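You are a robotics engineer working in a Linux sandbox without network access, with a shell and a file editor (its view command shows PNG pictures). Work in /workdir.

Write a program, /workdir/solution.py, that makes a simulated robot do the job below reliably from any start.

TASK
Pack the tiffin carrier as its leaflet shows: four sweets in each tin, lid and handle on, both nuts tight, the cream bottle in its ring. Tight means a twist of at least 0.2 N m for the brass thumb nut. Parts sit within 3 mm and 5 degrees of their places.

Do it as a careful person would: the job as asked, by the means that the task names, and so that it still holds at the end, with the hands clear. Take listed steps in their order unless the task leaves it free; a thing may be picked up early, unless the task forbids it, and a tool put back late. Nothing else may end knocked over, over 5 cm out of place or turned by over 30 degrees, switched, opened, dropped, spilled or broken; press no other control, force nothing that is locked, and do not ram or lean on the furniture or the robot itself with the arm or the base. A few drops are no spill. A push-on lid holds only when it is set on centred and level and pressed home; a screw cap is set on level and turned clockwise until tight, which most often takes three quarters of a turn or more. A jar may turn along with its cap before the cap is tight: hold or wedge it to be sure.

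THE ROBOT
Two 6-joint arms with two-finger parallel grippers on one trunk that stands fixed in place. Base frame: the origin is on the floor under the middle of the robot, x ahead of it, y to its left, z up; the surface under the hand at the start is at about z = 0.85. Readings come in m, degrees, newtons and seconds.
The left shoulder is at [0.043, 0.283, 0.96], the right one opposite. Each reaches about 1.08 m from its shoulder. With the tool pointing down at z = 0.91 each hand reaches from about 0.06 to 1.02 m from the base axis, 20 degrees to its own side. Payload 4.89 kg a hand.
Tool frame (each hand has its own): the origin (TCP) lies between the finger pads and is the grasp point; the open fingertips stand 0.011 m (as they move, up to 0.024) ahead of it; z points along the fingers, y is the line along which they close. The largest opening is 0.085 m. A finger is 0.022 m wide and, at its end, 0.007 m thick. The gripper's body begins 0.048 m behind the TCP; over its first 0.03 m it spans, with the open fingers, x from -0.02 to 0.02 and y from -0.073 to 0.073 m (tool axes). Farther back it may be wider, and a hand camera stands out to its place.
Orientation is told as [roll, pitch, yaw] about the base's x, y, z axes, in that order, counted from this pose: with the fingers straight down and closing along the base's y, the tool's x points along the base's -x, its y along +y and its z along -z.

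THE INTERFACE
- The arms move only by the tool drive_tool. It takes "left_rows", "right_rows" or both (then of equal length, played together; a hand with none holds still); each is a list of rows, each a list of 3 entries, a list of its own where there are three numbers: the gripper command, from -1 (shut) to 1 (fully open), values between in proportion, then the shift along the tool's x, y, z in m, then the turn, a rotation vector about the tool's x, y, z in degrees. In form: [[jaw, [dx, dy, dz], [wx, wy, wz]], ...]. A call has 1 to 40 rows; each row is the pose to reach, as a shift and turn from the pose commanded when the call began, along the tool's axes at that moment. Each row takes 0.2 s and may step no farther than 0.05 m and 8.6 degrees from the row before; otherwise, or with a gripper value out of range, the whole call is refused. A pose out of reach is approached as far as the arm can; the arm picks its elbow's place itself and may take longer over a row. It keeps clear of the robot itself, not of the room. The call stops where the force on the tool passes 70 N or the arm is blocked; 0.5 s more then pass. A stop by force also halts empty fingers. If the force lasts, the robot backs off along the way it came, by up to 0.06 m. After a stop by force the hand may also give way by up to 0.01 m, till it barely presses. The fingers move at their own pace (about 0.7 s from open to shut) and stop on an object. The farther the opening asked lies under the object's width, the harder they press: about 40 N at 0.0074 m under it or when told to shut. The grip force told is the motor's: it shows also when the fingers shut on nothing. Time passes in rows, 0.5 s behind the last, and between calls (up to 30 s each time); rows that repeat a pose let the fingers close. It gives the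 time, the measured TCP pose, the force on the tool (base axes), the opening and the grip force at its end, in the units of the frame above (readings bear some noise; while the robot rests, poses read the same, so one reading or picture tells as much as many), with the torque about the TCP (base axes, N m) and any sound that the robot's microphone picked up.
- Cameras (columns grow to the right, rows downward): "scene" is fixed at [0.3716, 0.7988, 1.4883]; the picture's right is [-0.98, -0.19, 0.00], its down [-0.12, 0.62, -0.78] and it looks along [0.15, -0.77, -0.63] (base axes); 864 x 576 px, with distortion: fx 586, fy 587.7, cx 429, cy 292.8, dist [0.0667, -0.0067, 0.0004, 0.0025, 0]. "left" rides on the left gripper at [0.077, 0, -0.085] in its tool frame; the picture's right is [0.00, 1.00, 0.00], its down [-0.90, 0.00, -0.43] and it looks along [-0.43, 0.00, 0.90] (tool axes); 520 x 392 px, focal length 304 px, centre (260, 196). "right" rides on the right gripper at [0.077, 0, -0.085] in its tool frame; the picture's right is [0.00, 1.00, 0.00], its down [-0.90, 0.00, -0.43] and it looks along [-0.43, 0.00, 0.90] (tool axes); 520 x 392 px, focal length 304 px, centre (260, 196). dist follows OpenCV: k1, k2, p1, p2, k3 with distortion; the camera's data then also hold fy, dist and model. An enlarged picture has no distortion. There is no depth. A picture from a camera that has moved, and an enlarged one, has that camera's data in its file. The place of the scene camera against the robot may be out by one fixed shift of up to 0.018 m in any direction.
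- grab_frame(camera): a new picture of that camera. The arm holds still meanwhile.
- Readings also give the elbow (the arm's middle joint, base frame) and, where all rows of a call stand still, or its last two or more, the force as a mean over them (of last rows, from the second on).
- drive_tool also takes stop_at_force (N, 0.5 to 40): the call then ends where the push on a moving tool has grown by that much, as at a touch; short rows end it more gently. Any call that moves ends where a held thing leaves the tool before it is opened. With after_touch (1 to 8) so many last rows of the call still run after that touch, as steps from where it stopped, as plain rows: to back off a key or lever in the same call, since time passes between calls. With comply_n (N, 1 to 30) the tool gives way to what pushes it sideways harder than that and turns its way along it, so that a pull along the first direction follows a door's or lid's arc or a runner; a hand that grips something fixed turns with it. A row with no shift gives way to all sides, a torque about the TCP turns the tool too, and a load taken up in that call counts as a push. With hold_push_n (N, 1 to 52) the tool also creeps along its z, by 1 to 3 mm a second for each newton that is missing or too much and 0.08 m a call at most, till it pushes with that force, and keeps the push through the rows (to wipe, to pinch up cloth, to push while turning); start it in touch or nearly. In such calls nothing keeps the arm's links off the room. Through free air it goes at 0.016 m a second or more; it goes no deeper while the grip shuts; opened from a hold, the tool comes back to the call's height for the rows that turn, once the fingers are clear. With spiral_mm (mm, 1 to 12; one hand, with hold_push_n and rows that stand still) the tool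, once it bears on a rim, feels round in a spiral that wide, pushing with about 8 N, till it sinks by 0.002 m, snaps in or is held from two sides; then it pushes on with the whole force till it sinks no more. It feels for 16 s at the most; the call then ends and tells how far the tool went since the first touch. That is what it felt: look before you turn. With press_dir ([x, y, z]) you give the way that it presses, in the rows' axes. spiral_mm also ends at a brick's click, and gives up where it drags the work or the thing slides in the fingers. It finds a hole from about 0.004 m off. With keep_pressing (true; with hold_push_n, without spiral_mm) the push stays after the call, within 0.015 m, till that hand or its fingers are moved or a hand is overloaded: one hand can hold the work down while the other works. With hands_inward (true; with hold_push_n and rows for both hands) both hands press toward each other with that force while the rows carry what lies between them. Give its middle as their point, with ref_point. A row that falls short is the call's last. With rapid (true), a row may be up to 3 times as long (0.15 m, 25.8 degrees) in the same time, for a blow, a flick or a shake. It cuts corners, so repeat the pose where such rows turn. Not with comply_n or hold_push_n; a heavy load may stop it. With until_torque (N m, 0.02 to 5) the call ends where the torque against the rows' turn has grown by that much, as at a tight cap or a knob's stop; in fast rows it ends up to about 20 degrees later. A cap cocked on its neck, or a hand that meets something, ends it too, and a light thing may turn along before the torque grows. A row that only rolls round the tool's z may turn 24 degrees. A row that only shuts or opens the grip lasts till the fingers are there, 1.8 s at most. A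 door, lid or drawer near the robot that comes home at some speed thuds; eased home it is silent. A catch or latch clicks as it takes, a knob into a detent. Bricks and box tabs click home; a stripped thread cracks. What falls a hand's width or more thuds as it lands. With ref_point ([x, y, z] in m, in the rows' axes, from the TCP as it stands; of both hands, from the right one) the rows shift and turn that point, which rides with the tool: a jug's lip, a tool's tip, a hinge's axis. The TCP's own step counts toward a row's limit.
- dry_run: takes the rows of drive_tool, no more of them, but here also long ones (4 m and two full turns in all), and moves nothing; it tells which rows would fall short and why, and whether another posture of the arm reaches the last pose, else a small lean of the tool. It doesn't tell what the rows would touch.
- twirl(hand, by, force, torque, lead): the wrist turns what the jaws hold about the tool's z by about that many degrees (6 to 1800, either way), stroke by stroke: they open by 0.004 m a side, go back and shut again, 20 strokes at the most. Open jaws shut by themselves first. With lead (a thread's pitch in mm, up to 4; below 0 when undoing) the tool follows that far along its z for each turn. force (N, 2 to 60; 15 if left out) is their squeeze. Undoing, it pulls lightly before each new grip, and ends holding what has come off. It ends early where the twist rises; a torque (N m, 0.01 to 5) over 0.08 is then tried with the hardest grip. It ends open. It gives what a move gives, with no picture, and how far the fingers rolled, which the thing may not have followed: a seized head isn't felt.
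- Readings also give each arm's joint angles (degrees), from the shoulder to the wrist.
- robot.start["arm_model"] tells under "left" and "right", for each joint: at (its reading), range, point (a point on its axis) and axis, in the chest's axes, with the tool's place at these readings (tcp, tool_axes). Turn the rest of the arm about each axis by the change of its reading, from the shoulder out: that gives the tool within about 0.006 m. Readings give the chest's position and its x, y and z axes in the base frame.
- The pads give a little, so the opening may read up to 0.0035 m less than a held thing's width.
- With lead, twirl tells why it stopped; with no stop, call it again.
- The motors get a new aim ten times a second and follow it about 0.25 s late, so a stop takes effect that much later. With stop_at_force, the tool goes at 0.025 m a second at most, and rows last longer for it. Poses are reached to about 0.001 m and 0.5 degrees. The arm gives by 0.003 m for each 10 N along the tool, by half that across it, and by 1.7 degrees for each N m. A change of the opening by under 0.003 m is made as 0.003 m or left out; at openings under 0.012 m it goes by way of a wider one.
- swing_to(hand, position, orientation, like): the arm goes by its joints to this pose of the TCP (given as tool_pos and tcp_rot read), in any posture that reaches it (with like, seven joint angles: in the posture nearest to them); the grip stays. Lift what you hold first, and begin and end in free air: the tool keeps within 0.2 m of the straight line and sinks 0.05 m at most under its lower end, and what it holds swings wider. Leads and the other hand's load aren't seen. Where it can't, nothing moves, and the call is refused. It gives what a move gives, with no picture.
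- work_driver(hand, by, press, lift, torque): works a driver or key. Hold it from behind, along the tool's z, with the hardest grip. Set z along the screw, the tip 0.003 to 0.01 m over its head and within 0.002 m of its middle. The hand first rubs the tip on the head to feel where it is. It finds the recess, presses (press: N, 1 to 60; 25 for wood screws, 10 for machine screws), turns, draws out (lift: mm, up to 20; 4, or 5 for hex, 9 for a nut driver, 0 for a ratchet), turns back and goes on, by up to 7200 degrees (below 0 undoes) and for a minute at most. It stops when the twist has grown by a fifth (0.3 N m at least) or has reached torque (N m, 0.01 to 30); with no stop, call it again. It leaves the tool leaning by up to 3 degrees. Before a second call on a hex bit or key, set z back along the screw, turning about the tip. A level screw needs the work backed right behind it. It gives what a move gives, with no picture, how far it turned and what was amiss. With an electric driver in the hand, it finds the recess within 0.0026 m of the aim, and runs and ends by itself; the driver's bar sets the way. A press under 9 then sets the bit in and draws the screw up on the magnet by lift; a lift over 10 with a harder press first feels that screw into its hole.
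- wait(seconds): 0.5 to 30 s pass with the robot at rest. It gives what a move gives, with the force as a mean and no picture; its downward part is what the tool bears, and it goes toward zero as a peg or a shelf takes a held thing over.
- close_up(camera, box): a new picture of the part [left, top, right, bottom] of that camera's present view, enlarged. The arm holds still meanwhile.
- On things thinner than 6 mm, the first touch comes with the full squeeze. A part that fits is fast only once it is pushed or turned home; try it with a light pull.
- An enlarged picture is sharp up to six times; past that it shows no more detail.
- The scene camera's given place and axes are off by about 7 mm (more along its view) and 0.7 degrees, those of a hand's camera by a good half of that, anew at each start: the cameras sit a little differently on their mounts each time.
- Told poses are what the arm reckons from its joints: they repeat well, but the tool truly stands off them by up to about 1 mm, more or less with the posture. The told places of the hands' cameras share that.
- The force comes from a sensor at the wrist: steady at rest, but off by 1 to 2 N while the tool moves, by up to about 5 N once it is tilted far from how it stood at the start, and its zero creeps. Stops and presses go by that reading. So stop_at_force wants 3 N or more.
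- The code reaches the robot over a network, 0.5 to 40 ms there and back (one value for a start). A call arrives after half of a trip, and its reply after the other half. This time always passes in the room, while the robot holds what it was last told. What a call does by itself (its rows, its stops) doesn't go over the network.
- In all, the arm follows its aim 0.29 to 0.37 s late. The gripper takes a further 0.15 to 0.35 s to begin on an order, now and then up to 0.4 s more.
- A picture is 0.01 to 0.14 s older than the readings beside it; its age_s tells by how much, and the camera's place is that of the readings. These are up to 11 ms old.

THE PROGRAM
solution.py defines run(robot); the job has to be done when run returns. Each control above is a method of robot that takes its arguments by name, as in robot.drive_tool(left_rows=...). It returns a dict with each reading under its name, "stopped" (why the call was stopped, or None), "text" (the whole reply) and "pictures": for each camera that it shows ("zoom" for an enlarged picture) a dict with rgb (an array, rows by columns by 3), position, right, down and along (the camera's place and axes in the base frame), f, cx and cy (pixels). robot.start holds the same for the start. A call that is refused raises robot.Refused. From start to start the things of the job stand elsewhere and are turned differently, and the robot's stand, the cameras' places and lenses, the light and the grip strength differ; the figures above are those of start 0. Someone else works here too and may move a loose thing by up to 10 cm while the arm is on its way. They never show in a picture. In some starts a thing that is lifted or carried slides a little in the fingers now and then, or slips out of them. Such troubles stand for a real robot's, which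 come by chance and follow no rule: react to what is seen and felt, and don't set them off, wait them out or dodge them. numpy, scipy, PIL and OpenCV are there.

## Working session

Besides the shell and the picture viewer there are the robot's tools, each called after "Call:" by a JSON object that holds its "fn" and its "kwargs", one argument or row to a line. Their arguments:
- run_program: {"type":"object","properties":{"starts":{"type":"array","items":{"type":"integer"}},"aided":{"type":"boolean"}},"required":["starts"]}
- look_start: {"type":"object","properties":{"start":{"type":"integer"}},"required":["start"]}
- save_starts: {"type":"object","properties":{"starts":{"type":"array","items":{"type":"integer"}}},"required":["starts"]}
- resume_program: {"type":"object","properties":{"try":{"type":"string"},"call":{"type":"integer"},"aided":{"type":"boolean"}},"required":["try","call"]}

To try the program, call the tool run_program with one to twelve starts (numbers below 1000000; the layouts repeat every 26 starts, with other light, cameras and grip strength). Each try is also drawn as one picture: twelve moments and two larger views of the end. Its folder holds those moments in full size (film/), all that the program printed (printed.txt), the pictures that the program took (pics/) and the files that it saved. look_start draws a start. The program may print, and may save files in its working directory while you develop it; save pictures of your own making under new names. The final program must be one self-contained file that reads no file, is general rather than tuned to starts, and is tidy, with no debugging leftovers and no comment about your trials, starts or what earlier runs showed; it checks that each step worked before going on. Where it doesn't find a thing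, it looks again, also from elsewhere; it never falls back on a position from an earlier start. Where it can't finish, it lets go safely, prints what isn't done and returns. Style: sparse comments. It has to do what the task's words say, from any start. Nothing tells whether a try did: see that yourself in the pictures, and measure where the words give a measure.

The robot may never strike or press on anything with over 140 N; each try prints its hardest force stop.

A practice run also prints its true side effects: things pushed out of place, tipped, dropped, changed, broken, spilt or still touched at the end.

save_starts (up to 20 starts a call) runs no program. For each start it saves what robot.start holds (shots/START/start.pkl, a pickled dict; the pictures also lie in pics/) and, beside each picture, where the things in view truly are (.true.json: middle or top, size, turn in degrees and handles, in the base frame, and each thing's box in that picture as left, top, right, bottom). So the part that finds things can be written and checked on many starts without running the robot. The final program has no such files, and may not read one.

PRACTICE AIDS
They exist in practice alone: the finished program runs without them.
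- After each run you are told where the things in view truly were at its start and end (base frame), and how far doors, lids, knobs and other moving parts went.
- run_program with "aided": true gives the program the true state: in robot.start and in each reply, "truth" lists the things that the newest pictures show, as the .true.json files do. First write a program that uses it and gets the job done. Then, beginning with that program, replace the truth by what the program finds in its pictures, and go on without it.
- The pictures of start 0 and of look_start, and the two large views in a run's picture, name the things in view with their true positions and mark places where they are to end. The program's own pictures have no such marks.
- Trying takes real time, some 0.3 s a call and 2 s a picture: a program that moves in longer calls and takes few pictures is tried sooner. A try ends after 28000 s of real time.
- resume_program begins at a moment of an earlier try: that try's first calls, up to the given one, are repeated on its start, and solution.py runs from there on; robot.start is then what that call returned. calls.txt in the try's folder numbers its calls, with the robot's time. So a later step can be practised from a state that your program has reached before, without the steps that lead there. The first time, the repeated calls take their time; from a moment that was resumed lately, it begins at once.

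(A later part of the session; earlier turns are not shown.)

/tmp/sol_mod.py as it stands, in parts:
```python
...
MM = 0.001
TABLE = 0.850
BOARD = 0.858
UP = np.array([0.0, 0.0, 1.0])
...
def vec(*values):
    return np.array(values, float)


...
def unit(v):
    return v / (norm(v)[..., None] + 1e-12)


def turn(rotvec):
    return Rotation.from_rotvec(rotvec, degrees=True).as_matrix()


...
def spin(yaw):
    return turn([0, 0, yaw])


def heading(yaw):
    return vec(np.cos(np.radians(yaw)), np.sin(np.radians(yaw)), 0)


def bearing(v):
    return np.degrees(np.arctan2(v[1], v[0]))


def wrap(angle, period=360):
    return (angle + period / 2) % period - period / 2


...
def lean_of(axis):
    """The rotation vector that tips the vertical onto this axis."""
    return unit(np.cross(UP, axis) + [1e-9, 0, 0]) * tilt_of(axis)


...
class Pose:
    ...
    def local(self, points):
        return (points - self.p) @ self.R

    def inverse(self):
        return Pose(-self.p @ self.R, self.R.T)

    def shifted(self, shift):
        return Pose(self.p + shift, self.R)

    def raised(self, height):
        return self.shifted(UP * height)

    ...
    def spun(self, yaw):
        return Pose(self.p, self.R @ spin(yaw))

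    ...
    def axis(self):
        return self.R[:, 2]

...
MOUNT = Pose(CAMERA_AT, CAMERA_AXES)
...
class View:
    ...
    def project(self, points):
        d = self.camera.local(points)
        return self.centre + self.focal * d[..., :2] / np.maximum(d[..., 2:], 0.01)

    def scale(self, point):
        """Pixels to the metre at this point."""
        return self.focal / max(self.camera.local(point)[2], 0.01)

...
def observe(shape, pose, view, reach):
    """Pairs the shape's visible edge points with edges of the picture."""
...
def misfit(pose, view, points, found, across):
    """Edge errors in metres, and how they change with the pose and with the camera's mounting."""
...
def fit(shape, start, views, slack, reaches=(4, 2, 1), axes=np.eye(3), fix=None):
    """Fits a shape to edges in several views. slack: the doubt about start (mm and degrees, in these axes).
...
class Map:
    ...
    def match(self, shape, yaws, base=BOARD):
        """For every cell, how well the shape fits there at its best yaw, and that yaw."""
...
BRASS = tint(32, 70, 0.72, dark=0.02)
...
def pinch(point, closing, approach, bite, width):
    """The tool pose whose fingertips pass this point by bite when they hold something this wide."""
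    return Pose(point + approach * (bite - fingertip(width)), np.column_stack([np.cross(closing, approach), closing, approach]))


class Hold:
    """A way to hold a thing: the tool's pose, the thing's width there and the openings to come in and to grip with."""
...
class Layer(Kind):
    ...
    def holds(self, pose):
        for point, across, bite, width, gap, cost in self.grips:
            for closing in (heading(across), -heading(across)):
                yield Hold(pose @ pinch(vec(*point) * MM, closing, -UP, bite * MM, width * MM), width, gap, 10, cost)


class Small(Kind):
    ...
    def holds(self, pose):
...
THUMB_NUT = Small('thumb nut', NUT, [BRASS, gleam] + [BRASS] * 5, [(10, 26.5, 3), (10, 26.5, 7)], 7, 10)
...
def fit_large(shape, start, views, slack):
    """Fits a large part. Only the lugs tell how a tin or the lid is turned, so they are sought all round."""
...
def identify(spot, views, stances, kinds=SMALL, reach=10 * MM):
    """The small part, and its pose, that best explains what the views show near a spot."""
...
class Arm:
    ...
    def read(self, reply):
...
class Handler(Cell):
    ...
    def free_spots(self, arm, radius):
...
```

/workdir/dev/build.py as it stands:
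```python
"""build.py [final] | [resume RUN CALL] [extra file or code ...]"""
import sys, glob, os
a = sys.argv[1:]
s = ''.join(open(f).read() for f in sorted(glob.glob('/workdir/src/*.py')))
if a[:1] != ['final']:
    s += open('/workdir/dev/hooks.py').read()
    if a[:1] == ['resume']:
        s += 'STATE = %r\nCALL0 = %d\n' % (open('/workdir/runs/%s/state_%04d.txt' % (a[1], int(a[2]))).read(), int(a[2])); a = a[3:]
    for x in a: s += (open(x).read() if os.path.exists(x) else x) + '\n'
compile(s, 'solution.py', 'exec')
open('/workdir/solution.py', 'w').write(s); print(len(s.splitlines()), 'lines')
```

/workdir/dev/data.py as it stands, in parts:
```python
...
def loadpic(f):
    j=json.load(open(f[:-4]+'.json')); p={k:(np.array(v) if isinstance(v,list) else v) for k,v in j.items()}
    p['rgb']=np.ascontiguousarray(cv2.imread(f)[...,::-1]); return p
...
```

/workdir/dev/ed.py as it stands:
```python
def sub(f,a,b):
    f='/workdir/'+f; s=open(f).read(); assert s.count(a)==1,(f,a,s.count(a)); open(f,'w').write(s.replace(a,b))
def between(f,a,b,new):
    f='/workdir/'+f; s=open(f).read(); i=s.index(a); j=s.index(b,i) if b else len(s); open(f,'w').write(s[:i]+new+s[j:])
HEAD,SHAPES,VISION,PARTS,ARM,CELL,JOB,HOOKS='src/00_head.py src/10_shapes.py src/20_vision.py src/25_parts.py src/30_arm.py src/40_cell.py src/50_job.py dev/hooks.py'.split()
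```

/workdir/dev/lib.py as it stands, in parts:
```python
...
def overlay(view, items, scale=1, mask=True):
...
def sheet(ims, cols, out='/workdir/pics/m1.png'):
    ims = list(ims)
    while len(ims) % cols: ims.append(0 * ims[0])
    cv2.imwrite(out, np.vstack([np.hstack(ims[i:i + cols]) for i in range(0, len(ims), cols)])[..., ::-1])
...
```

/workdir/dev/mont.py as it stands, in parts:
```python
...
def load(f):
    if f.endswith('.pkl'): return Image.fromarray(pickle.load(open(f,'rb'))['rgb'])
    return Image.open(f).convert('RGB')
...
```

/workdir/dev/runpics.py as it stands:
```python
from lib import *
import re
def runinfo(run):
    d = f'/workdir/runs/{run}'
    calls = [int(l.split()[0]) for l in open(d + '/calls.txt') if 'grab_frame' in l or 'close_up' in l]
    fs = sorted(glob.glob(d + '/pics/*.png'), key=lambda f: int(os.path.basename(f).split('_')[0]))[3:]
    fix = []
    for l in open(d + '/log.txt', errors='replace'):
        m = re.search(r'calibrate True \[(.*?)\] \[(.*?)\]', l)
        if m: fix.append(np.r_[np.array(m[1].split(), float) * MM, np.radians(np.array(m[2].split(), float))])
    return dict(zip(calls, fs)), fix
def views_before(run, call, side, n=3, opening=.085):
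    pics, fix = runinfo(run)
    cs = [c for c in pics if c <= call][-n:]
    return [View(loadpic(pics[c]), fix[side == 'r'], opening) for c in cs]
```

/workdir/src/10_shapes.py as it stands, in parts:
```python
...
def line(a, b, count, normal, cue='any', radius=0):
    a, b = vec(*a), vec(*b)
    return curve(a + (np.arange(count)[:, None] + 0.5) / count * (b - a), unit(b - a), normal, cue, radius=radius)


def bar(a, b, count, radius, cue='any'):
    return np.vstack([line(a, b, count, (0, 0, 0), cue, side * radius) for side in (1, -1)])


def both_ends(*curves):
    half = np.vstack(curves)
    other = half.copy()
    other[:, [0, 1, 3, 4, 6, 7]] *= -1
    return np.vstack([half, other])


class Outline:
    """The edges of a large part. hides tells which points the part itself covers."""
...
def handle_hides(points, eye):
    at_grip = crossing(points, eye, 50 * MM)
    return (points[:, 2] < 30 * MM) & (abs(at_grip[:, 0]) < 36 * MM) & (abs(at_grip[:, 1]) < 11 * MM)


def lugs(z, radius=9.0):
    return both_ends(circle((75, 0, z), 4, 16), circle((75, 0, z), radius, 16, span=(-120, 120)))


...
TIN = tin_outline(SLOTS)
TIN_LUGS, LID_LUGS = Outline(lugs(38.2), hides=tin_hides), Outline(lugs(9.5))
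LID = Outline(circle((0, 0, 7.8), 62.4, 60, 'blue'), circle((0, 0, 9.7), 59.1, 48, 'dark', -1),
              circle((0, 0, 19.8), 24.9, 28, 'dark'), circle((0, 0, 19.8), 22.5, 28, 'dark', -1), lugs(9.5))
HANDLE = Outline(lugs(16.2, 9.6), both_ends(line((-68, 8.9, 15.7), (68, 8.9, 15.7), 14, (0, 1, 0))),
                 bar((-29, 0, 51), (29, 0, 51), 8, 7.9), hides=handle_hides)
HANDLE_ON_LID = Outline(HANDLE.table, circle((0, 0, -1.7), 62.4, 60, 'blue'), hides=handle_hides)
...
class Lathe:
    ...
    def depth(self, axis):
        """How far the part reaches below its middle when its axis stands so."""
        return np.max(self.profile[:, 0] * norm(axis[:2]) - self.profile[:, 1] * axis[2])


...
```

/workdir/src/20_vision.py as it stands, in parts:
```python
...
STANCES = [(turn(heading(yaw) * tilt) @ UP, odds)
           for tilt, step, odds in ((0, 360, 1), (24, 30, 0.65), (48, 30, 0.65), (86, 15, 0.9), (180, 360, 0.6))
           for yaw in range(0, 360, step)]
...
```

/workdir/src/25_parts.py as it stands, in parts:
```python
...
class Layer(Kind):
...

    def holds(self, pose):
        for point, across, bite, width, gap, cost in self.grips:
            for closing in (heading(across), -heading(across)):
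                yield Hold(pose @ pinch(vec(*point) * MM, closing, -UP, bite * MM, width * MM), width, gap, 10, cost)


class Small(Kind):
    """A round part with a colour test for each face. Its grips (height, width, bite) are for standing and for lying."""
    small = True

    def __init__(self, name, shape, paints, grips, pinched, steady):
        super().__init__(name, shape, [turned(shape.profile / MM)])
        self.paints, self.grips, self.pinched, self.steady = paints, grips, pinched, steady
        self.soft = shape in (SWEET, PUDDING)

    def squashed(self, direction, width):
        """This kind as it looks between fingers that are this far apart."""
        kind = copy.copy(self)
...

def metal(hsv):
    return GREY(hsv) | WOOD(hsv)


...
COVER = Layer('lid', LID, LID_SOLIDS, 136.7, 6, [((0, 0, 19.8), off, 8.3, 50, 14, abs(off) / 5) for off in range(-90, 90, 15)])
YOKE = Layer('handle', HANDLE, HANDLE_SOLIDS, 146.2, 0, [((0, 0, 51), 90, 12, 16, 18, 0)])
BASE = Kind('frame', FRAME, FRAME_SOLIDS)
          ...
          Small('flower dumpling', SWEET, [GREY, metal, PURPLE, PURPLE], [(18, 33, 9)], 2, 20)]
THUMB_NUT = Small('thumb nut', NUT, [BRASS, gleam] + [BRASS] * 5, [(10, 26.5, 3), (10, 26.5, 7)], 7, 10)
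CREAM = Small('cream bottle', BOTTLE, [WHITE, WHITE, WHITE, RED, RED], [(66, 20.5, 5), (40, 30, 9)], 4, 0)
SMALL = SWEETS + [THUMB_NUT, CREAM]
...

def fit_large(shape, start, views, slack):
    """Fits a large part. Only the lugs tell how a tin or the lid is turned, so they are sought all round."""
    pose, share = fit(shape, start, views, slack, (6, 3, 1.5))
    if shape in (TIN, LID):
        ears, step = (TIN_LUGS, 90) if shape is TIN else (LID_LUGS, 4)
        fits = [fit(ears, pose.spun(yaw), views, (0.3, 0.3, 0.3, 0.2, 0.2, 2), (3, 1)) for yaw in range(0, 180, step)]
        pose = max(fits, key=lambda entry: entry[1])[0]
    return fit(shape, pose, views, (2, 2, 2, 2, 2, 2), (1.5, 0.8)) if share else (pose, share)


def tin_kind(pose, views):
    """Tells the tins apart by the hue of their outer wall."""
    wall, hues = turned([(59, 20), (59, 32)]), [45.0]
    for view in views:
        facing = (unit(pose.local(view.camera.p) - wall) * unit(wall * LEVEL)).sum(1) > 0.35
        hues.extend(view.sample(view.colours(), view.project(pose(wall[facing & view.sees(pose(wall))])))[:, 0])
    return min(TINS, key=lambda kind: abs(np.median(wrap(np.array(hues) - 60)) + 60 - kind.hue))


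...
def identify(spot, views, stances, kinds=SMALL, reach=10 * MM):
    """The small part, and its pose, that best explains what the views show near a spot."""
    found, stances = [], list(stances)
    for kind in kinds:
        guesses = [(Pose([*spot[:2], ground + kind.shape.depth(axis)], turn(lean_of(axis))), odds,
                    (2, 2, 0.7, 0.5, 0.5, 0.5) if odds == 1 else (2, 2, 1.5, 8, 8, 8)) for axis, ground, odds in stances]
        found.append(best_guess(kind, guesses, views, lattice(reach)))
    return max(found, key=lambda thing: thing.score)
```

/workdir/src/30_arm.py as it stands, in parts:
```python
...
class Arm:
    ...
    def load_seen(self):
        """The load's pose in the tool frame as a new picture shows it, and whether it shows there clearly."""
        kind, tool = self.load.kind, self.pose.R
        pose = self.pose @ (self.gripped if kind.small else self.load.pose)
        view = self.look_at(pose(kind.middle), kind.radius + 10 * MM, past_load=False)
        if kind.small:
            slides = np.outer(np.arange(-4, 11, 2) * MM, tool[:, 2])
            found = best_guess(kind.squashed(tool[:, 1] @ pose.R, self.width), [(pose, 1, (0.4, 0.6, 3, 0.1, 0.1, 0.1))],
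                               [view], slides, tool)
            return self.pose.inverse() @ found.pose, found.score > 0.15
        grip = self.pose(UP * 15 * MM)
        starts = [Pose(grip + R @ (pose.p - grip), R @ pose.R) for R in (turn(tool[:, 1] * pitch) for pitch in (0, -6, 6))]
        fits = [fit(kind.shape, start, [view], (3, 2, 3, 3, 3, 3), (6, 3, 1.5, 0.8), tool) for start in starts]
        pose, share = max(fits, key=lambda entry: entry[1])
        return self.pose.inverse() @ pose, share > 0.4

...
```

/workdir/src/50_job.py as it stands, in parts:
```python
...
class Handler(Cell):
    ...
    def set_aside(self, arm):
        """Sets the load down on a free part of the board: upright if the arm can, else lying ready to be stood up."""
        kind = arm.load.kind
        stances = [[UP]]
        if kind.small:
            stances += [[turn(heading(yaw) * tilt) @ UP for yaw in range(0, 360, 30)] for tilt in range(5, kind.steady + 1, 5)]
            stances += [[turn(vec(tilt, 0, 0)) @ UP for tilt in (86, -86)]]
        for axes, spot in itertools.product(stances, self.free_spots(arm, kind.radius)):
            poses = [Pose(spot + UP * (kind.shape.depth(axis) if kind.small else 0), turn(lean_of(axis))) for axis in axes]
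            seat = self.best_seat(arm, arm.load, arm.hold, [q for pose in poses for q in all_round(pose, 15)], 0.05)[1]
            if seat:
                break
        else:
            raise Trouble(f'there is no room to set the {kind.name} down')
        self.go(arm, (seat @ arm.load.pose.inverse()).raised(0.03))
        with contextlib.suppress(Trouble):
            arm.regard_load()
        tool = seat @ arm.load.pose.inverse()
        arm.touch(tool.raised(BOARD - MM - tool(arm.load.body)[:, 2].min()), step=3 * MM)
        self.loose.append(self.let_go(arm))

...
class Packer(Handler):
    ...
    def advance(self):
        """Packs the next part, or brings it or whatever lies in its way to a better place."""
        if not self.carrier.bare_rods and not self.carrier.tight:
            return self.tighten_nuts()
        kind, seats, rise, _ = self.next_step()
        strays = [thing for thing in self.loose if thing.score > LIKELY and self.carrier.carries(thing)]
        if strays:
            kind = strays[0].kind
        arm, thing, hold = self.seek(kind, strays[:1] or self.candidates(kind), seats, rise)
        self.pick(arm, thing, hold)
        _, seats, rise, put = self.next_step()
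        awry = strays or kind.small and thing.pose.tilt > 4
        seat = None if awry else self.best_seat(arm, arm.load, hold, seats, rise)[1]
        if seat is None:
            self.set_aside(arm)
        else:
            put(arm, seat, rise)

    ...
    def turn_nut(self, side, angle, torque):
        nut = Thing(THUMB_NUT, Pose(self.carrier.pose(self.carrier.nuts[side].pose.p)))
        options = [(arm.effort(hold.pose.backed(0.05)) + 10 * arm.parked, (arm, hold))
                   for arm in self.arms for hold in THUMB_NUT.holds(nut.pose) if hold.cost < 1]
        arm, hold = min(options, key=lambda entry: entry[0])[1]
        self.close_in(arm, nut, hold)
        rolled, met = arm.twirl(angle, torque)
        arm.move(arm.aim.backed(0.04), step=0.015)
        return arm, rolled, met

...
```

View /workdir/pics/m1.png

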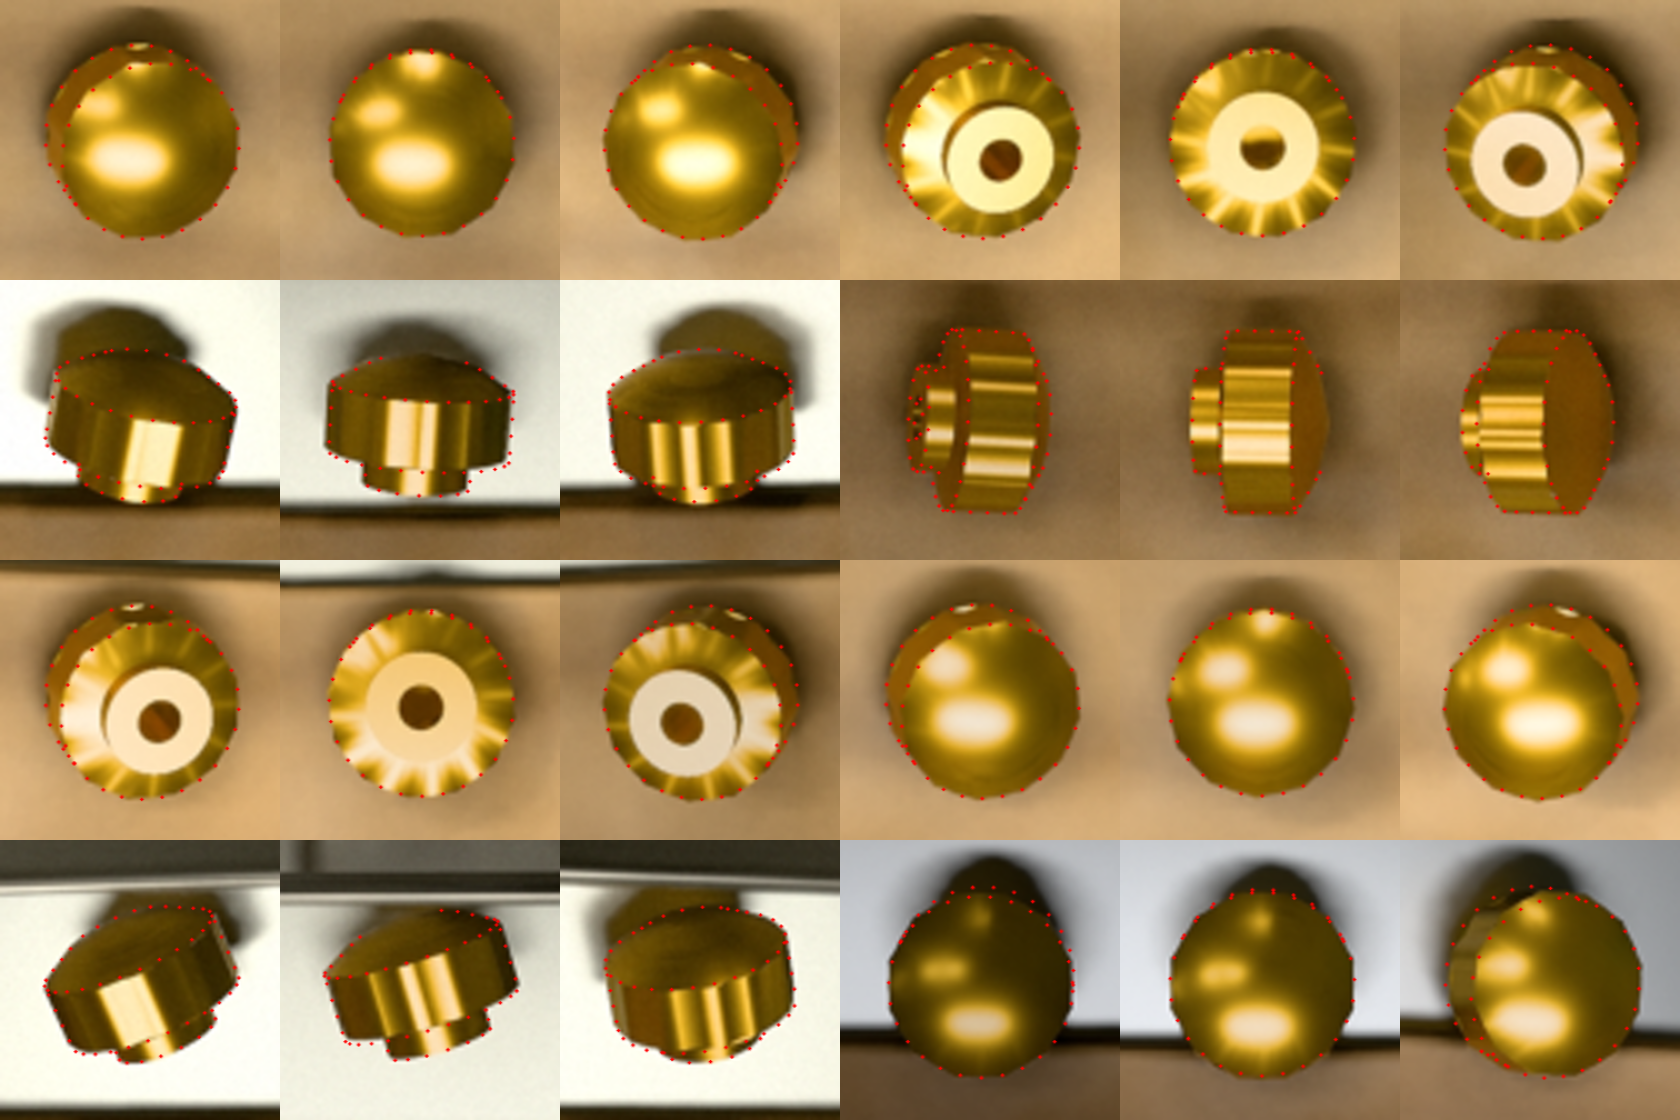

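```bash
cd /workdir/dev; export OMP_NUM_THREADS=1; python3 - <<'E'
from runpics import *
C=[('024_start48',465,'l',(455.5,185.7,867.3)),('024_start48',580,'l',(577.4,168.1,867.3)),('024_start48',739,'r',(488.3,-48.8,867.3)),('024_start33',768,'r',(407.4,33.5,867.5)),('024_start33',596,'l',(431.5,16,867.6)),('024_start41',421,'r',(279.6,-26.3,859.9)),('024_start41',378,'r',(350.9,-37.2,867.9))]
for paints in ([BRASS,gleam]+[BRASS]*5,[BRASS,gleam,BRASS,gleam,BRASS,BRASS,BRASS]):
  THUMB_NUT.paints=paints
  for run,c,s,p in C:
    vs=views_before(run,c,s); p=vec(*p)*MM
    ground=BOARD if p[2]>.866 else TABLE
    o=[]
    for a in (UP,-UP+[1e-6,0,0]):
        th=identify(p,vs,[(a,ground,1)],[THUMB_NUT],reach=6*MM); o.append('%.2f z%.1f t%.0f'%(th.score,th.pose.p[2]*1e3,th.pose.tilt))
    print(run,c,o)
E
```

```text
024_start48 465 ['0.61 z867.6 t0', '0.52 z867.5 t180']
024_start48 580 ['0.45 z867.6 t0', '0.67 z867.6 t180']
024_start48 739 ['0.44 z867.9 t0', '0.65 z867.8 t180']
024_start33 768 ['0.38 z867.8 t0', '0.59 z867.8 t180']
024_start33 596 ['0.61 z867.9 t0', '0.52 z867.7 t180']
024_start41 421 ['0.59 z860.2 t0', '0.50 z860.0 t180']
024_start41 378 ['0.64 z868.4 t0', '0.53 z868.1 t180']
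024_start48 465 ['0.61 z867.6 t0', '0.53 z867.5 t180']
024_start48 580 ['0.45 z867.6 t0', '0.74 z867.6 t180']
024_start48 739 ['0.44 z867.9 t0', '0.74 z867.8 t180']
024_start33 768 ['0.38 z867.8 t0', '0.68 z867.8 t180']
024_start33 596 ['0.61 z867.9 t0', '0.53 z867.7 t180']
024_start41 421 ['0.59 z860.2 t0', '0.51 z860.0 t180']
024_start41 378 ['0.64 z868.4 t0', '0.53 z868.1 t180']
```

```bash
cd /workdir; grep -h "regard_load handle\|seek .* handle\|fit close_in\|fit load_seen" runs/024_start26/log.txt | sed -n '/handle/,$p' | head -24 | cut -c1-150; grep "regard_load handle" runs/024_start{33,41,48}/log.txt | cut -c1-150; cd dev; export OMP_NUM_THREADS=1; python3 - <<'E'
from runpics import *
import re
ims=[]
for run in ('024_start26','024_start41'):
    pics,fix=runinfo(run)
    ls=open(f'/workdir/runs/{run}/log.txt').read().split('\n')
    cs=[int(re.match(r'\[(\d+)',l)[1]) for l in ls if 'regard_load handle' in l][:2]
    for c in cs:
        ims.append(cv2.resize(loadpic(pics[c])['rgb'],(690,520),interpolation=cv2.INTER_CUBIC))
    f=sorted(glob.glob(f'/workdir/runs/{run}/ov_{cs[1]:04d}*'))[0]
    ims[-2]=cv2.resize(cv2.imread(f)[...,::-1],(690,520),interpolation=cv2.INTER_CUBIC)
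sheet(ims,2)
E
```

```text
[295 307] seek right handle (485.0 -130.3 858.7 t0.3 y90.0) hold [ 485. -130.  922.] yaw 90 lean [-0. -0.  0.] cpu 0.5
[297 312]  fit close_in (484.5 -130.5 858.8 t0.2 y90.0) moved [-0.5 -0.2  0.1] 0.1 share 1.00
[301 318]  fit load_seen (484.3 -129.7 918.8 t0.4 y90.1) moved [ 0.2  0.2 -0.4] 0.2 share 0.89
[301 318]  fit load_seen (484.1 -128.5 923.6 t5.7 y90.1) moved [-0.  -3.5  4.1] 0.4 share 0.71
[301 318]  fit load_seen (483.5 -130.7 917.5 t3.2 y90.7) moved [-0.6  4.2 -1.9] 2.9 share 0.98
[301 318] regard_load handle (0.8 0.7 64.5 t176.7 y179.3) w 15.6 sq 27.2 cpu 0.0
[303 321]  fit load_seen (664.5 -19.9 1058.9 t0.5 y90.4) moved [-0.3  0.4 -0.7] 0.6 share 0.84
[303 321]  fit load_seen (664.5 -18.7 1062.4 t5.3 y90.3) moved [-0.2 -3.5  2.3] 0.6 share 0.72
[303 321]  fit load_seen (665.2 -24.4 1059.0 t5.9 y90.3) moved [ 0.5  1.1 -0.7] 0.7 share 0.53
[303 321] regard_load handle (0.5 1.0 65.2 t177.2 y179.1) w 15.6 sq 27.8 cpu 0.0
[308 325]  fit load_seen (663.6 -21.0 1040.5 t0.3 y89.9) moved [-0.  -0.1 -0.4] 0.2 share 0.84
[308 325]  fit load_seen (664.1 -15.4 1041.5 t4.7 y89.5) moved [0.3 0.3 0.2] 1.4 share 0.40
[308 325]  fit load_seen (664.4 -23.0 1038.3 t5.0 y89.6) moved [ 0.9  3.1 -2.7] 1.3 share 0.90
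[308 325] regard_load handle (2.7 0.2 67.7 t172.4 y179.5) w 15.6 sq 27.4 cpu 0.0
[313 329]  fit load_seen (664.4 -19.2 1039.9 t1.1 y89.9) moved [-0.   0.5 -1.1] 0.9 share 0.96
[313 329]  fit load_seen (663.5 -17.7 1042.8 t5.8 y90.3) moved [-1.  -3.4  1. ] 0.8 share 0.84
[313 329]  fit load_seen (664.5 -22.3 1038.9 t4.7 y90.1) moved [ 0.1  3.  -2. ] 1.2 share 0.80
[313 329] regard_load handle (2.4 0.3 68.8 t173.2 y179.6) w 15.6 sq 27.6 cpu 0.0
[318 333]  fit load_seen (666.3 -21.2 1040.0 t0.4 y90.2) moved [-0.2 -0.5 -0.8] 0.4 share 0.92
[318 333]  fit load_seen (665.5 -15.8 1041.5 t4.8 y90.6) moved [-1.  -0.8 -0. ] 1.6 share 0.54
[318 333]  fit load_seen (666.2 -23.1 1038.7 t4.4 y90.4) moved [-0.2  3.2 -1.9] 1.5 share 0.96
[318 333] regard_load handle (5.1 0.5 70.6 t168.7 y179.6) w 15.6 sq 26.8 cpu 0.0
[323 336]  fit load_seen (665.0 -18.3 1040.3 t1.6 y89.9) moved [ 0.1  0.8 -0.7] 1.6 share 0.98
[323 336]  fit load_seen (664.6 -13.8 1044.6 t9.2 y90.0) moved [-0.3 -0.5  2.6] 3.1 share 0.44
runs/024_start33/log.txt:[566 483] regard_load handle (-0.3 0.8 63.5 t179.2 y179.9) w 15.6 sq 21.1 cpu 0.0
runs/024_start33/log.txt:[568 486] regard_load handle (-0.2 0.6 62.8 t179.3 y180.0) w 15.6 sq 21.2 cpu 0.0
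runs/024_start41/log.txt:[349 303] regard_load handle (0.3 -0.1 62.8 t179.5 y179.9) w 15.7 sq 40.5 cpu 0.0
runs/024_start41/log.txt:[351 306] regard_load handle (1.3 0.0 63.7 t177.2 y179.9) w 15.7 sq 41.0 cpu 0.0
runs/024_start48/log.txt:[436 424] regard_load handle (0.9 0.3 64.7 t176.2 y-0.2) w 15.6 sq 37.3 cpu 0.0
runs/024_start48/log.txt:[438 426] regard_load handle (0.9 0.2 64.7 t176.2 y-0.2) w 15.6 sq 37.0 cpu 0.0
```

View /workdir/pics/m1.png

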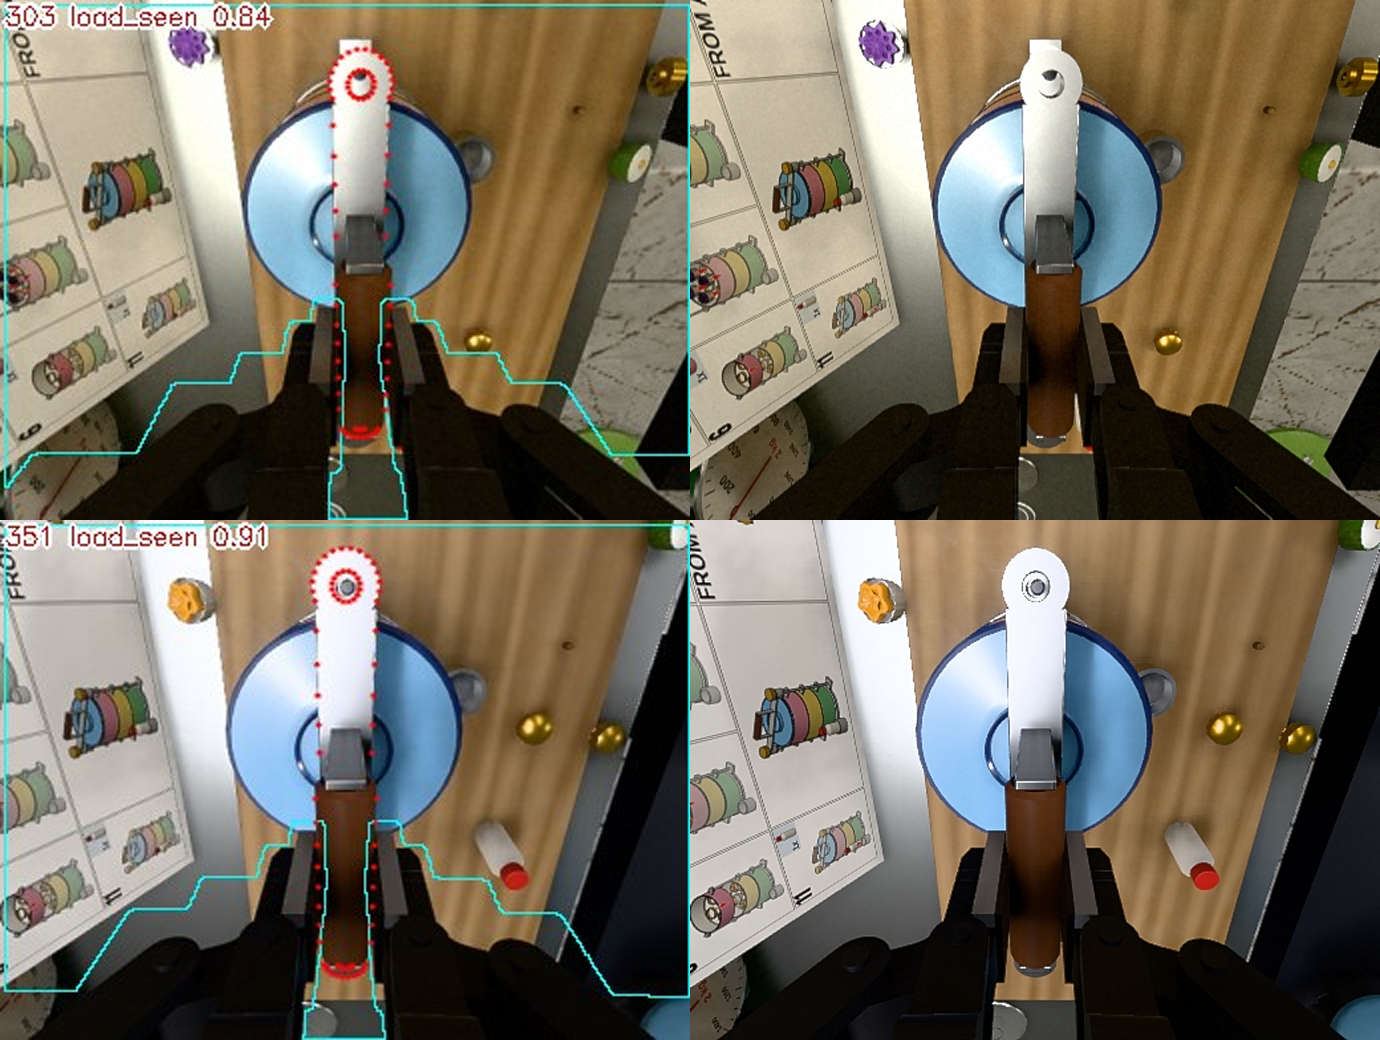

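```bash
cd /workdir/dev; export OMP_NUM_THREADS=1; cat > t21.py <<'E'
from runpics import *
import re
ims=[]; sets=[]
for run in ('024_start26','024_start41','024_start33','024_start48'):
    ls=open(f'/workdir/runs/{run}/log.txt').read().split('\n')
    i=[k for k,l in enumerate(ls) if re.search(r'seek \w+ handle',l)][-1]
    side=ls[i].split()[3][0]
    l=[l for l in ls[:i] if 'fit inspect' in l][-1]
    m=re.match(r'\[(\d+) .*\((\S+) (\S+) (\S+) t(\S+) y(\S+)\)',l); c=int(m[1]); v=[float(x) for x in m.groups()[1:]]
    vs=views_before(run,c,side)
    pose,sh=fit(HANDLE,Pose(vec(*v[:3])*MM,spin(v[4])),vs,(2,2,2,2,2,2),(2,1,.6))
    c2=int(re.match(r'\[(\d+)',[l for l in ls[i:] if 'fit close_in' in l][0])[1])
    vs+=views_before(run,c2,side,1,.034)
    sets.append((run,pose,vs))
if __name__=='__main__':
  extra=Outline(both_ends(line((33,-6,57),(33,6,57),6,(1,0,0)),line((30,-6,57),(30,6,57),6,(-1,0,0)),line((33,-6,15.7),(33,6,15.7),6,(1,0,0)),line((33,6,16),(33,6,57),8,(0,1,0)),line((33,-6,16),(33,-6,57),8,(0,-1,0))))
  for run,pose,vs in sets[:2]:
    print(run,pose.p,pose.tilt)
    for v in vs:
        p=pose(vec(0,0,.035)); u=v.project(p); z=420/(2*v.scale(p)*.05); M=np.c_[z*np.eye(2),210-z*u]
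        w=copy.copy(v); w.rgb=cv2.warpAffine(v.rgb,M,(420,420),flags=cv2.INTER_CUBIC); w.focal=v.focal*z; w.centre=v.centre*z+M[:,2]
        ims.append(overlay(w,[(extra,pose)],1,False))
  sheet(ims,4)
E
python3 t21.py
```

```text
024_start26 [ 0.49 -0.13  0.86] 0.26386999064453864
024_start41 [ 0.33 -0.18  0.86] 0.2753750350110569
```

View /workdir/pics/m1.png

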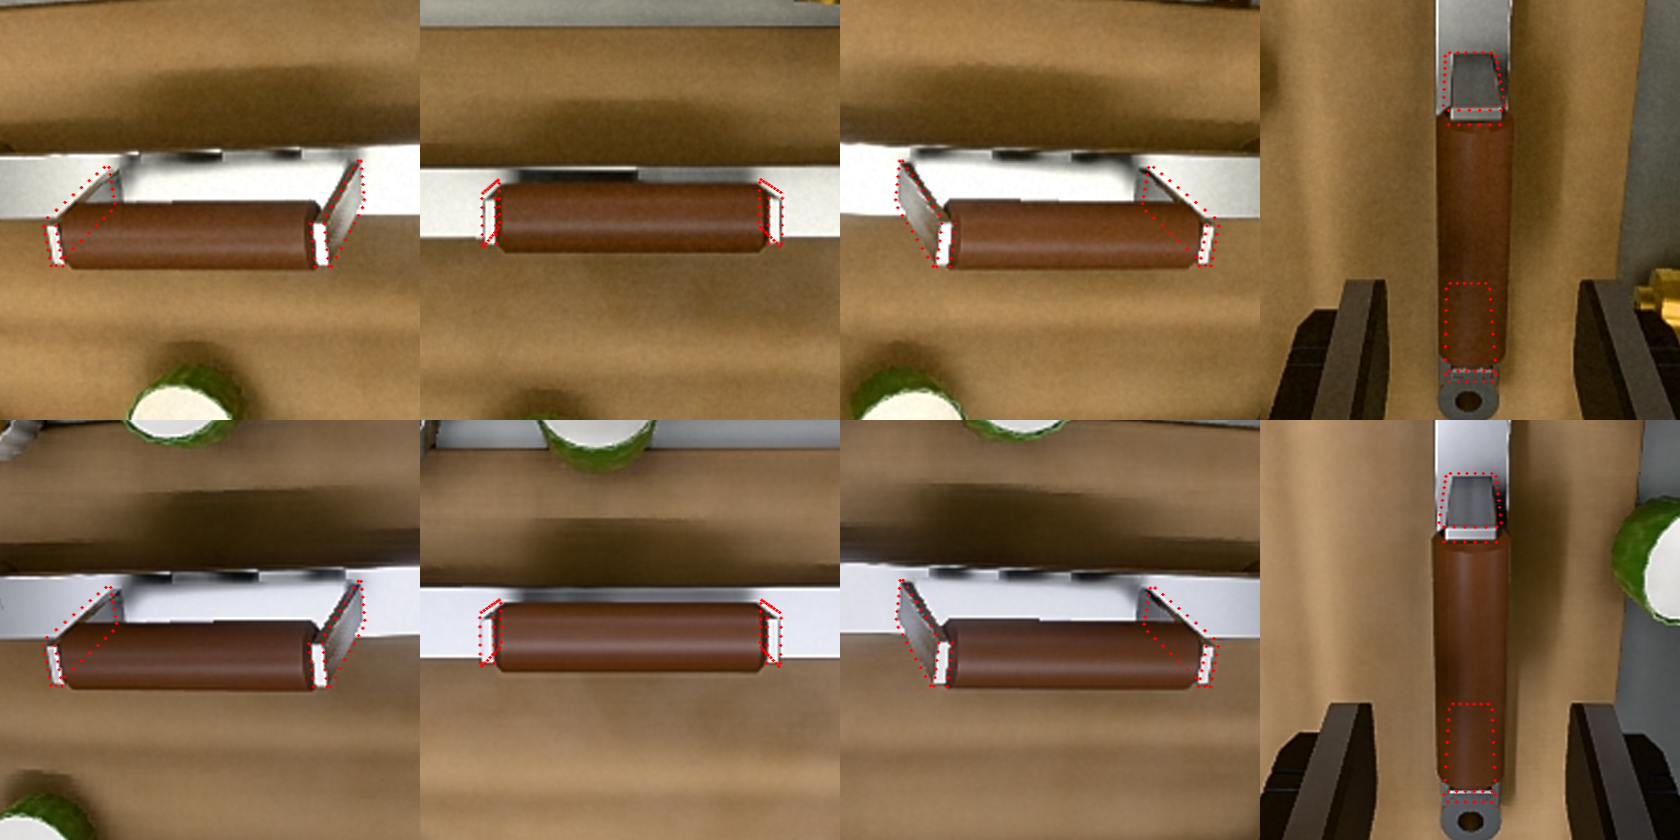

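```bash
cd /workdir/dev; export OMP_NUM_THREADS=1; cat > t22.py <<'E'
from t21 import *
def resid(shape,sel=slice(None)):
    o=[]
    for run,pose,vs in sets:
        r=[]
        for v in vs[sel]:
            s=observe(shape,pose,v,1.0*MM)
            if s[3].sum(): 
                e,_=misfit(pose,v,*s[:3]); side=s[0][:,0]*pose.local(v.camera.p)[0]>0
                r.append('%5.2f/%5.2f'%(np.median(e[s[3]&side])*1e3 if (s[3]&side).any() else np.nan,np.median(e[s[3]&~side])*1e3 if (s[3]&~side).any() else np.nan))
        o.append(' '.join(r))
    print('\n'.join(o)); print()
print('inner'); resid(Outline(both_ends(line((30.4,-4,57),(30.4,4,57),6,(-1,0,0),'steel'))))
print('outer'); resid(Outline(both_ends(line((32.7,-4,57),(32.7,4,57),6,(1,0,0)))))
print('foot'); resid(Outline(both_ends(line((32.7,-4,15.7),(32.7,4,15.7),6,(1,0,0))),hides=handle_hides))
print('far'); resid(Outline(both_ends(line((28.8,-2,58.8),(28.8,2,58.8),6,(-1,0,0),'steel'))),slice(3,4))
E
python3 t22.py
```

```text
inner
-0.35/-0.90 -0.54/-0.45 -0.16/-1.28  0.27/-1.08
-0.47/-1.07 -0.53/-0.51 -0.35/-1.27 -0.20/-0.81
-0.37/-1.22 -0.90/-0.40 -0.29/-1.29 -0.46/-0.99
-0.43/-1.24 -0.79/-0.72 -0.31/  nan -0.42/-1.04

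outer
-0.41/ 0.38 -0.54/ 0.57 -0.56/ 0.60 -0.82/  nan
-0.36/ 0.42 -0.57/ 0.07 -0.42/ 0.59 -0.13/-0.12
-0.53/ 0.44 -0.15/ 0.37 -0.59/ 0.47  0.06/-0.10
-0.50/ 0.37 -0.55/ 0.31 -0.73/ 0.57 -0.38/ 0.52

foot
 0.01/-0.14 -0.02/-0.80 -0.21/  nan
 0.00/-0.45  0.05/-0.35  0.29/  nan
 0.02/ 0.05  0.24/-0.17  0.31/  nan
 0.37/-0.53 -0.04/  nan -0.05/  nan

far
  nan/-0.83
  nan/-0.59
  nan/-0.69
  nan/-0.87
```

```bash
cd /workdir/dev; export OMP_NUM_THREADS=1; cat > t23.py <<'E'
from runpics import *
import re
cases=[]
for run in ('024_start26','024_start41','024_start33','024_start48','023_start28','023_start29'):
    ls=open(f'/workdir/runs/{run}/log.txt').read().split('\n')
    side=[l for l in ls if re.search(r'seek \w+ handle',l)][-1].split()[3][0]
    for l in ls:
        if 'regard_load handle' in l:
            c=int(re.match(r'\[(\d+)',l)[1]); cases.append((run,c,views_before(run,c,side,1,.0156)[0],l[l.index('('):l.index(')')+1]))
def hides(points, eye):
    return handle_hides(points, eye)
def model(n=8,zt=56):
    return Outline(lugs(16.2, 9.6), both_ends(line((-68, 8.9, 15.7), (68, 8.9, 15.7), 14, (0, 1, 0)),
          line((30,-4,zt),(30,4,zt),n,(-1,0,0),'steel'),line((32.8,-4,15.7),(32.8,4,15.7),n,(1,0,0))),
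                 bar((-29, 0, 51), (29, 0, 51), 8, 7.9), hides=hides)
if __name__=='__main__':
  ims=[]
  for run,c,v,old in cases:
    tool=v.told@MOUNT.inverse()
    o=[]
    for shape,slack in ((model(),(3,2,3,3,3,3)),(model(12,57),(3,2,3,3,3,3)),(model(),(1,2,3,3,1,1))):
        best=[]
        for pitch in (0,-4,4,-8,8):
            R=turn(vec(0,pitch,0)); g=UP*.015
            st=tool@Pose(g+R@(UP*.063-g),R@np.diag([1.,-1,-1]))
            p,sh=fit(shape,st,[v],slack,(6,3,1.5,.8),tool.R); best.append((sh-.04*(pitch!=0),p))
        sh,p=max(best,key=lambda e:e[0]); q=tool.inverse()@p
        o.append('%5.1f %4.1f %4.1f p%5.1f s%.2f'%(*(q.p*1e3),np.degrees(np.arcsin(q.R[2,0])),sh))
    print(run[-6:],c,old,' | '.join(o))
    ims.append(overlay(v,[(shape,p)],1.5)[:,270:510])
  sheet(ims[:14],7)
E
python3 t23.py
```

```text
tart26 301 (0.8 0.7 64.5 t176.7 y179.3)  -0.2 -0.1 63.5 p -0.1 s0.86 |  -0.3 -0.2 64.1 p  0.3 s0.93 |  -0.2 -0.2 63.5 p -0.1 s0.86
tart26 303 (0.5 1.0 65.2 t177.2 y179.1)  -0.3 -0.2 63.6 p -0.0 s0.82 |  -0.5 -0.1 64.2 p  0.3 s0.86 |  -0.3 -0.2 63.6 p -0.0 s0.82
tart26 308 (2.7 0.2 67.7 t172.4 y179.5)  -0.3 -0.2 63.7 p  0.0 s0.83 |  -0.5 -0.1 64.2 p  0.4 s0.86 |  -0.3 -0.2 63.6 p  0.0 s0.84
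tart26 313 (2.4 0.3 68.8 t173.2 y179.6)   0.0 -0.3 63.5 p -0.3 s0.86 |  -0.1 -0.3 64.0 p  0.0 s0.91 |   0.0 -0.3 63.5 p -0.3 s0.86
tart26 318 (5.1 0.5 70.6 t168.7 y179.6)   0.4 -0.2 63.3 p -0.6 s0.87 |   0.2 -0.1 63.9 p -0.3 s0.91 |   0.3 -0.2 63.3 p -0.6 s0.86
tart26 323 (4.4 0.4 71.5 t170.2 y179.5)   0.5 -0.3 63.1 p -0.7 s0.89 |   0.3 -0.2 63.7 p -0.4 s0.92 |   0.5 -0.3 63.2 p -0.7 s0.91
tart26 328 (3.7 0.5 71.5 t170.8 y179.5)   0.5 -0.3 63.1 p -0.7 s0.89 |   0.4 -0.3 63.7 p -0.4 s0.94 |   0.5 -0.3 63.2 p -0.7 s0.88
tart26 333 (3.4 0.5 70.9 t171.6 y179.6)   0.6 -0.2 63.3 p -0.8 s0.89 |   0.4 -0.2 63.8 p -0.5 s0.90 |   0.5 -0.2 63.3 p -0.8 s0.86
tart41 349 (0.3 -0.1 62.8 t179.5 y179.9)   0.9 -0.1 62.9 p  0.0 s0.91 |   0.8 -0.1 63.4 p  0.3 s0.96 |   0.9 -0.1 63.0 p  0.0 s0.91
tart41 351 (1.3 0.0 63.7 t177.2 y179.9)   1.0 -0.0 62.9 p  0.0 s0.90 |   0.9  0.0 63.4 p  0.3 s0.95 |   0.9 -0.0 63.0 p  0.0 s0.90
tart33 566 (-0.3 0.8 63.5 t179.2 y179.9)   0.4  0.8 63.2 p -0.0 s0.85 |   0.3  0.8 63.7 p  0.3 s0.87 |   0.3  0.9 63.2 p -0.0 s0.86
tart33 568 (-0.2 0.6 62.8 t179.3 y180.0)   0.4  0.7 63.2 p -0.0 s0.87 |   0.3  0.8 63.7 p  0.2 s0.88 |   0.4  0.7 63.2 p -0.0 s0.87
tart48 436 (0.9 0.3 64.7 t176.2 y-0.2)   0.9  0.1 62.6 p -0.4 s0.96 |   0.8  0.2 63.2 p -0.1 s0.89 |   0.9  0.1 62.6 p -0.4 s0.94
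tart48 438 (0.9 0.2 64.7 t176.2 y-0.2)   0.8 -0.0 62.9 p -0.6 s0.86 |   0.5  0.0 63.7 p -0.2 s0.87 |   0.7  0.1 63.1 p -0.4 s0.84
tart28 348 (1.1 0.2 65.7 t176.2 y-179.9)   0.3  0.4 63.3 p -0.4 s0.88 |   0.1  0.4 63.9 p -0.0 s0.88 |   0.3  0.4 63.3 p -0.3 s0.88
tart28 350 (1.1 0.4 65.7 t176.2 y-179.9)   0.4  0.7 63.7 p -0.7 s0.84 |   0.1  0.7 64.4 p -0.3 s0.88 |   0.3  0.7 63.7 p -0.6 s0.84
tart29 415 (0.9 -0.3 64.4 t176.8 y-179.9)  -0.2 -0.3 63.4 p -0.2 s0.90 |  -0.4 -0.3 63.8 p  0.1 s0.95 |  -0.2 -0.3 63.4 p -0.2 s0.90
tart29 417 (0.5 -0.4 65.0 t177.1 y-179.9)  -0.3 -0.3 63.4 p -0.2 s0.88 |  -0.5 -0.4 64.0 p  0.1 s0.92 |  -0.2 -0.3 63.4 p -0.2 s0.88
```

```bash
cd /workdir/dev; python3 - <<'E'
from ed import *
sub(SHAPES,"""HANDLE = Outline(lugs(16.2, 9.6), both_ends(line((-68, 8.9, 15.7), (68, 8.9, 15.7), 14, (0, 1, 0))),
                 bar((-29, 0, 51), (29, 0, 51), 8, 7.9), hides=handle_hides)""",
"""HANDLE = Outline(lugs(16.2, 9.6), bar((-29, 0, 51), (29, 0, 51), 8, 7.9),
                 both_ends(line((-68, 8.9, 15.7), (68, 8.9, 15.7), 14, (0, 1, 0)),
                           line((32.8, -4, 15.7), (32.8, 4, 15.7), 8, (1, 0, 0)),
                           line((30, -4, 56), (30, 4, 56), 8, (-1, 0, 0), 'steel')), hides=handle_hides)""")
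sub(PARTS,"[BRASS, gleam] + [BRASS] * 5, [(10, 26.5, 3), (10, 26.5, 7)], 7, 10)","[BRASS, gleam] * 2 + [BRASS] * 3, [(10, 26.5, 6.5), (10, 26.5, 7.5)], 7, 20)")
sub(PARTS,"[(66, 20.5, 5), (40, 30, 9)], 4, 0)","[(66, 20.5, 9), (40, 30, 11)], 4, 5)")
sub(PARTS,"90, 12, 16, 18, 0)]","90, 19, 16, 18, 0)]")
sub(VISION,"(180, 360, 0.6))","(180, 360, 0.8))")
sub(PARTS,"""        guesses = [(Pose([*spot[:2], ground + kind.shape.depth(axis)], turn(lean_of(axis))), odds,
""","""        guesses = [(Pose([*spot[:2], ground + kind.shape.depth(axis)], turn(lean_of(axis))),
                    odds * (0.75 if kind.soft and axis[2] < -0.5 else 1),
""")
between(PARTS,"def fit_large","def tin_kind",'''def fit_large(shape, start, views, slack, axes=np.eye(3), swing=90):
    """Fits a large part. Only the lugs tell how a tin or the lid is turned, so they are sought up to swing either way."""
    pose, share = fit(shape, start, views, slack, (6, 3, 1.5), axes)
    if shape in (TIN, LID):
        ears, step = (TIN_LUGS, 90) if shape is TIN else (LID_LUGS, 4)
        fits = [(fit(ears, pose.spun(yaw), views, (0.3, 0.3, 0.3, 0.2, 0.2, 2), (3, 1)), yaw)
                for yaw in wrap(np.arange(0, 180, step), 180) if abs(yaw) <= swing]
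        (pose, _), _ = max(fits, key=lambda entry: entry[0][1] - 0.03 * (entry[1] != 0))
    return fit(shape, pose, views, (2, 2, 2, 2, 2, 2), (1.5, 0.8)) if share else (pose, share)


''')
sub(ARM,"""        fits = [fit(kind.shape, start, [view], (3, 2, 3, 3, 3, 3), (6, 3, 1.5, 0.8), tool) for start in starts]
        pose, share = max(fits, key=lambda entry: entry[1])
""","""        fits = [fit_large(kind.shape, start, [view], (3, 2, 3, 3, 3, 3), tool, 16) for start in starts]
        pose, share = max(fits, key=lambda entry: entry[1] + 0.04 * (entry is fits[0]))
""")
between(PARTS,"    def holds(self, pose):\n        upright","def metal",'''    def holds(self, pose):
        upright, level = pose.tilt < 13, not 13 <= pose.tilt <= 165
        height, width, bite = self.grips[0 if upright else -1]
        point = pose.p + pose.axis * (height * MM - self.shape.height / 2)
        for yaw in range(0, 360, 10) if level else bearing(pose.axis) + vec(90, -90, 75, -75, 105, -105):
            closing = unit(heading(yaw) - (not level) * pose.axis * (pose.axis @ heading(yaw)))
            down = unit(closing * closing[2] - UP)
            for pitch, shallow, aside, gap in itertools.product([0] if upright else range(-45, 46, 5), (0, 3), (0, 5), (11, 7)):
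                approach = turn(closing * pitch) @ down
                askew = np.degrees(np.arccos(np.clip(-approach @ pose.axis, -1, 1)))
                tool = pinch(point, closing, approach, (bite - shallow) * MM, width * MM)
                tool = tool.shifted(tool.R[:, 0] * np.copysign(aside * MM, tool.R[2, 0] + 1e-6))
                cost = askew / 3 + 60 * abs(closing[2]) + 2 * shallow + aside * (6 if upright else 0.6) + (11 - gap)
                yield Hold(tool, width, gap, self.pinched, cost)


''')
sub(JOB,"""        for axes, spot in itertools.product(stances, self.free_spots(arm, kind.radius)):
            poses = [Pose(spot + UP * (kind.shape.depth(axis) if kind.small else 0), turn(lean_of(axis))) for axis in axes]
""","""        for axes, lift, spot in itertools.product(stances, (0, 3 * MM, 6 * MM), self.free_spots(arm, kind.radius)):
            poses = [Pose(spot + UP * (lift + (kind.shape.depth(axis) if kind.small else 0)), turn(lean_of(axis))) for axis in axes]
""")
sub(JOB,"stances += [[turn(vec(tilt, 0, 0)) @ UP for tilt in (86, -86)]]","stances += [[turn(vec(tilt, 0, 0)) @ UP for tilt in (slope, -slope)] for slope in (86, 94, 100)]")
sub(JOB,"awry = strays or kind.small and thing.pose.tilt > 4","awry = strays or kind.small and (thing.pose.tilt > 4 or abs(arm.load.pose.p[0]) > 3 * MM)")
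sub(JOB,"for arm in self.arms for hold in THUMB_NUT.holds(nut.pose) if hold.cost < 1]","for arm in self.arms for hold in THUMB_NUT.holds(nut.pose.raised(3.5 * MM)) if hold.cost < 1]")
E
cd ..; python3 dev/build.py 'MAX_STEPS=0'
```

```text
1858 lines
```

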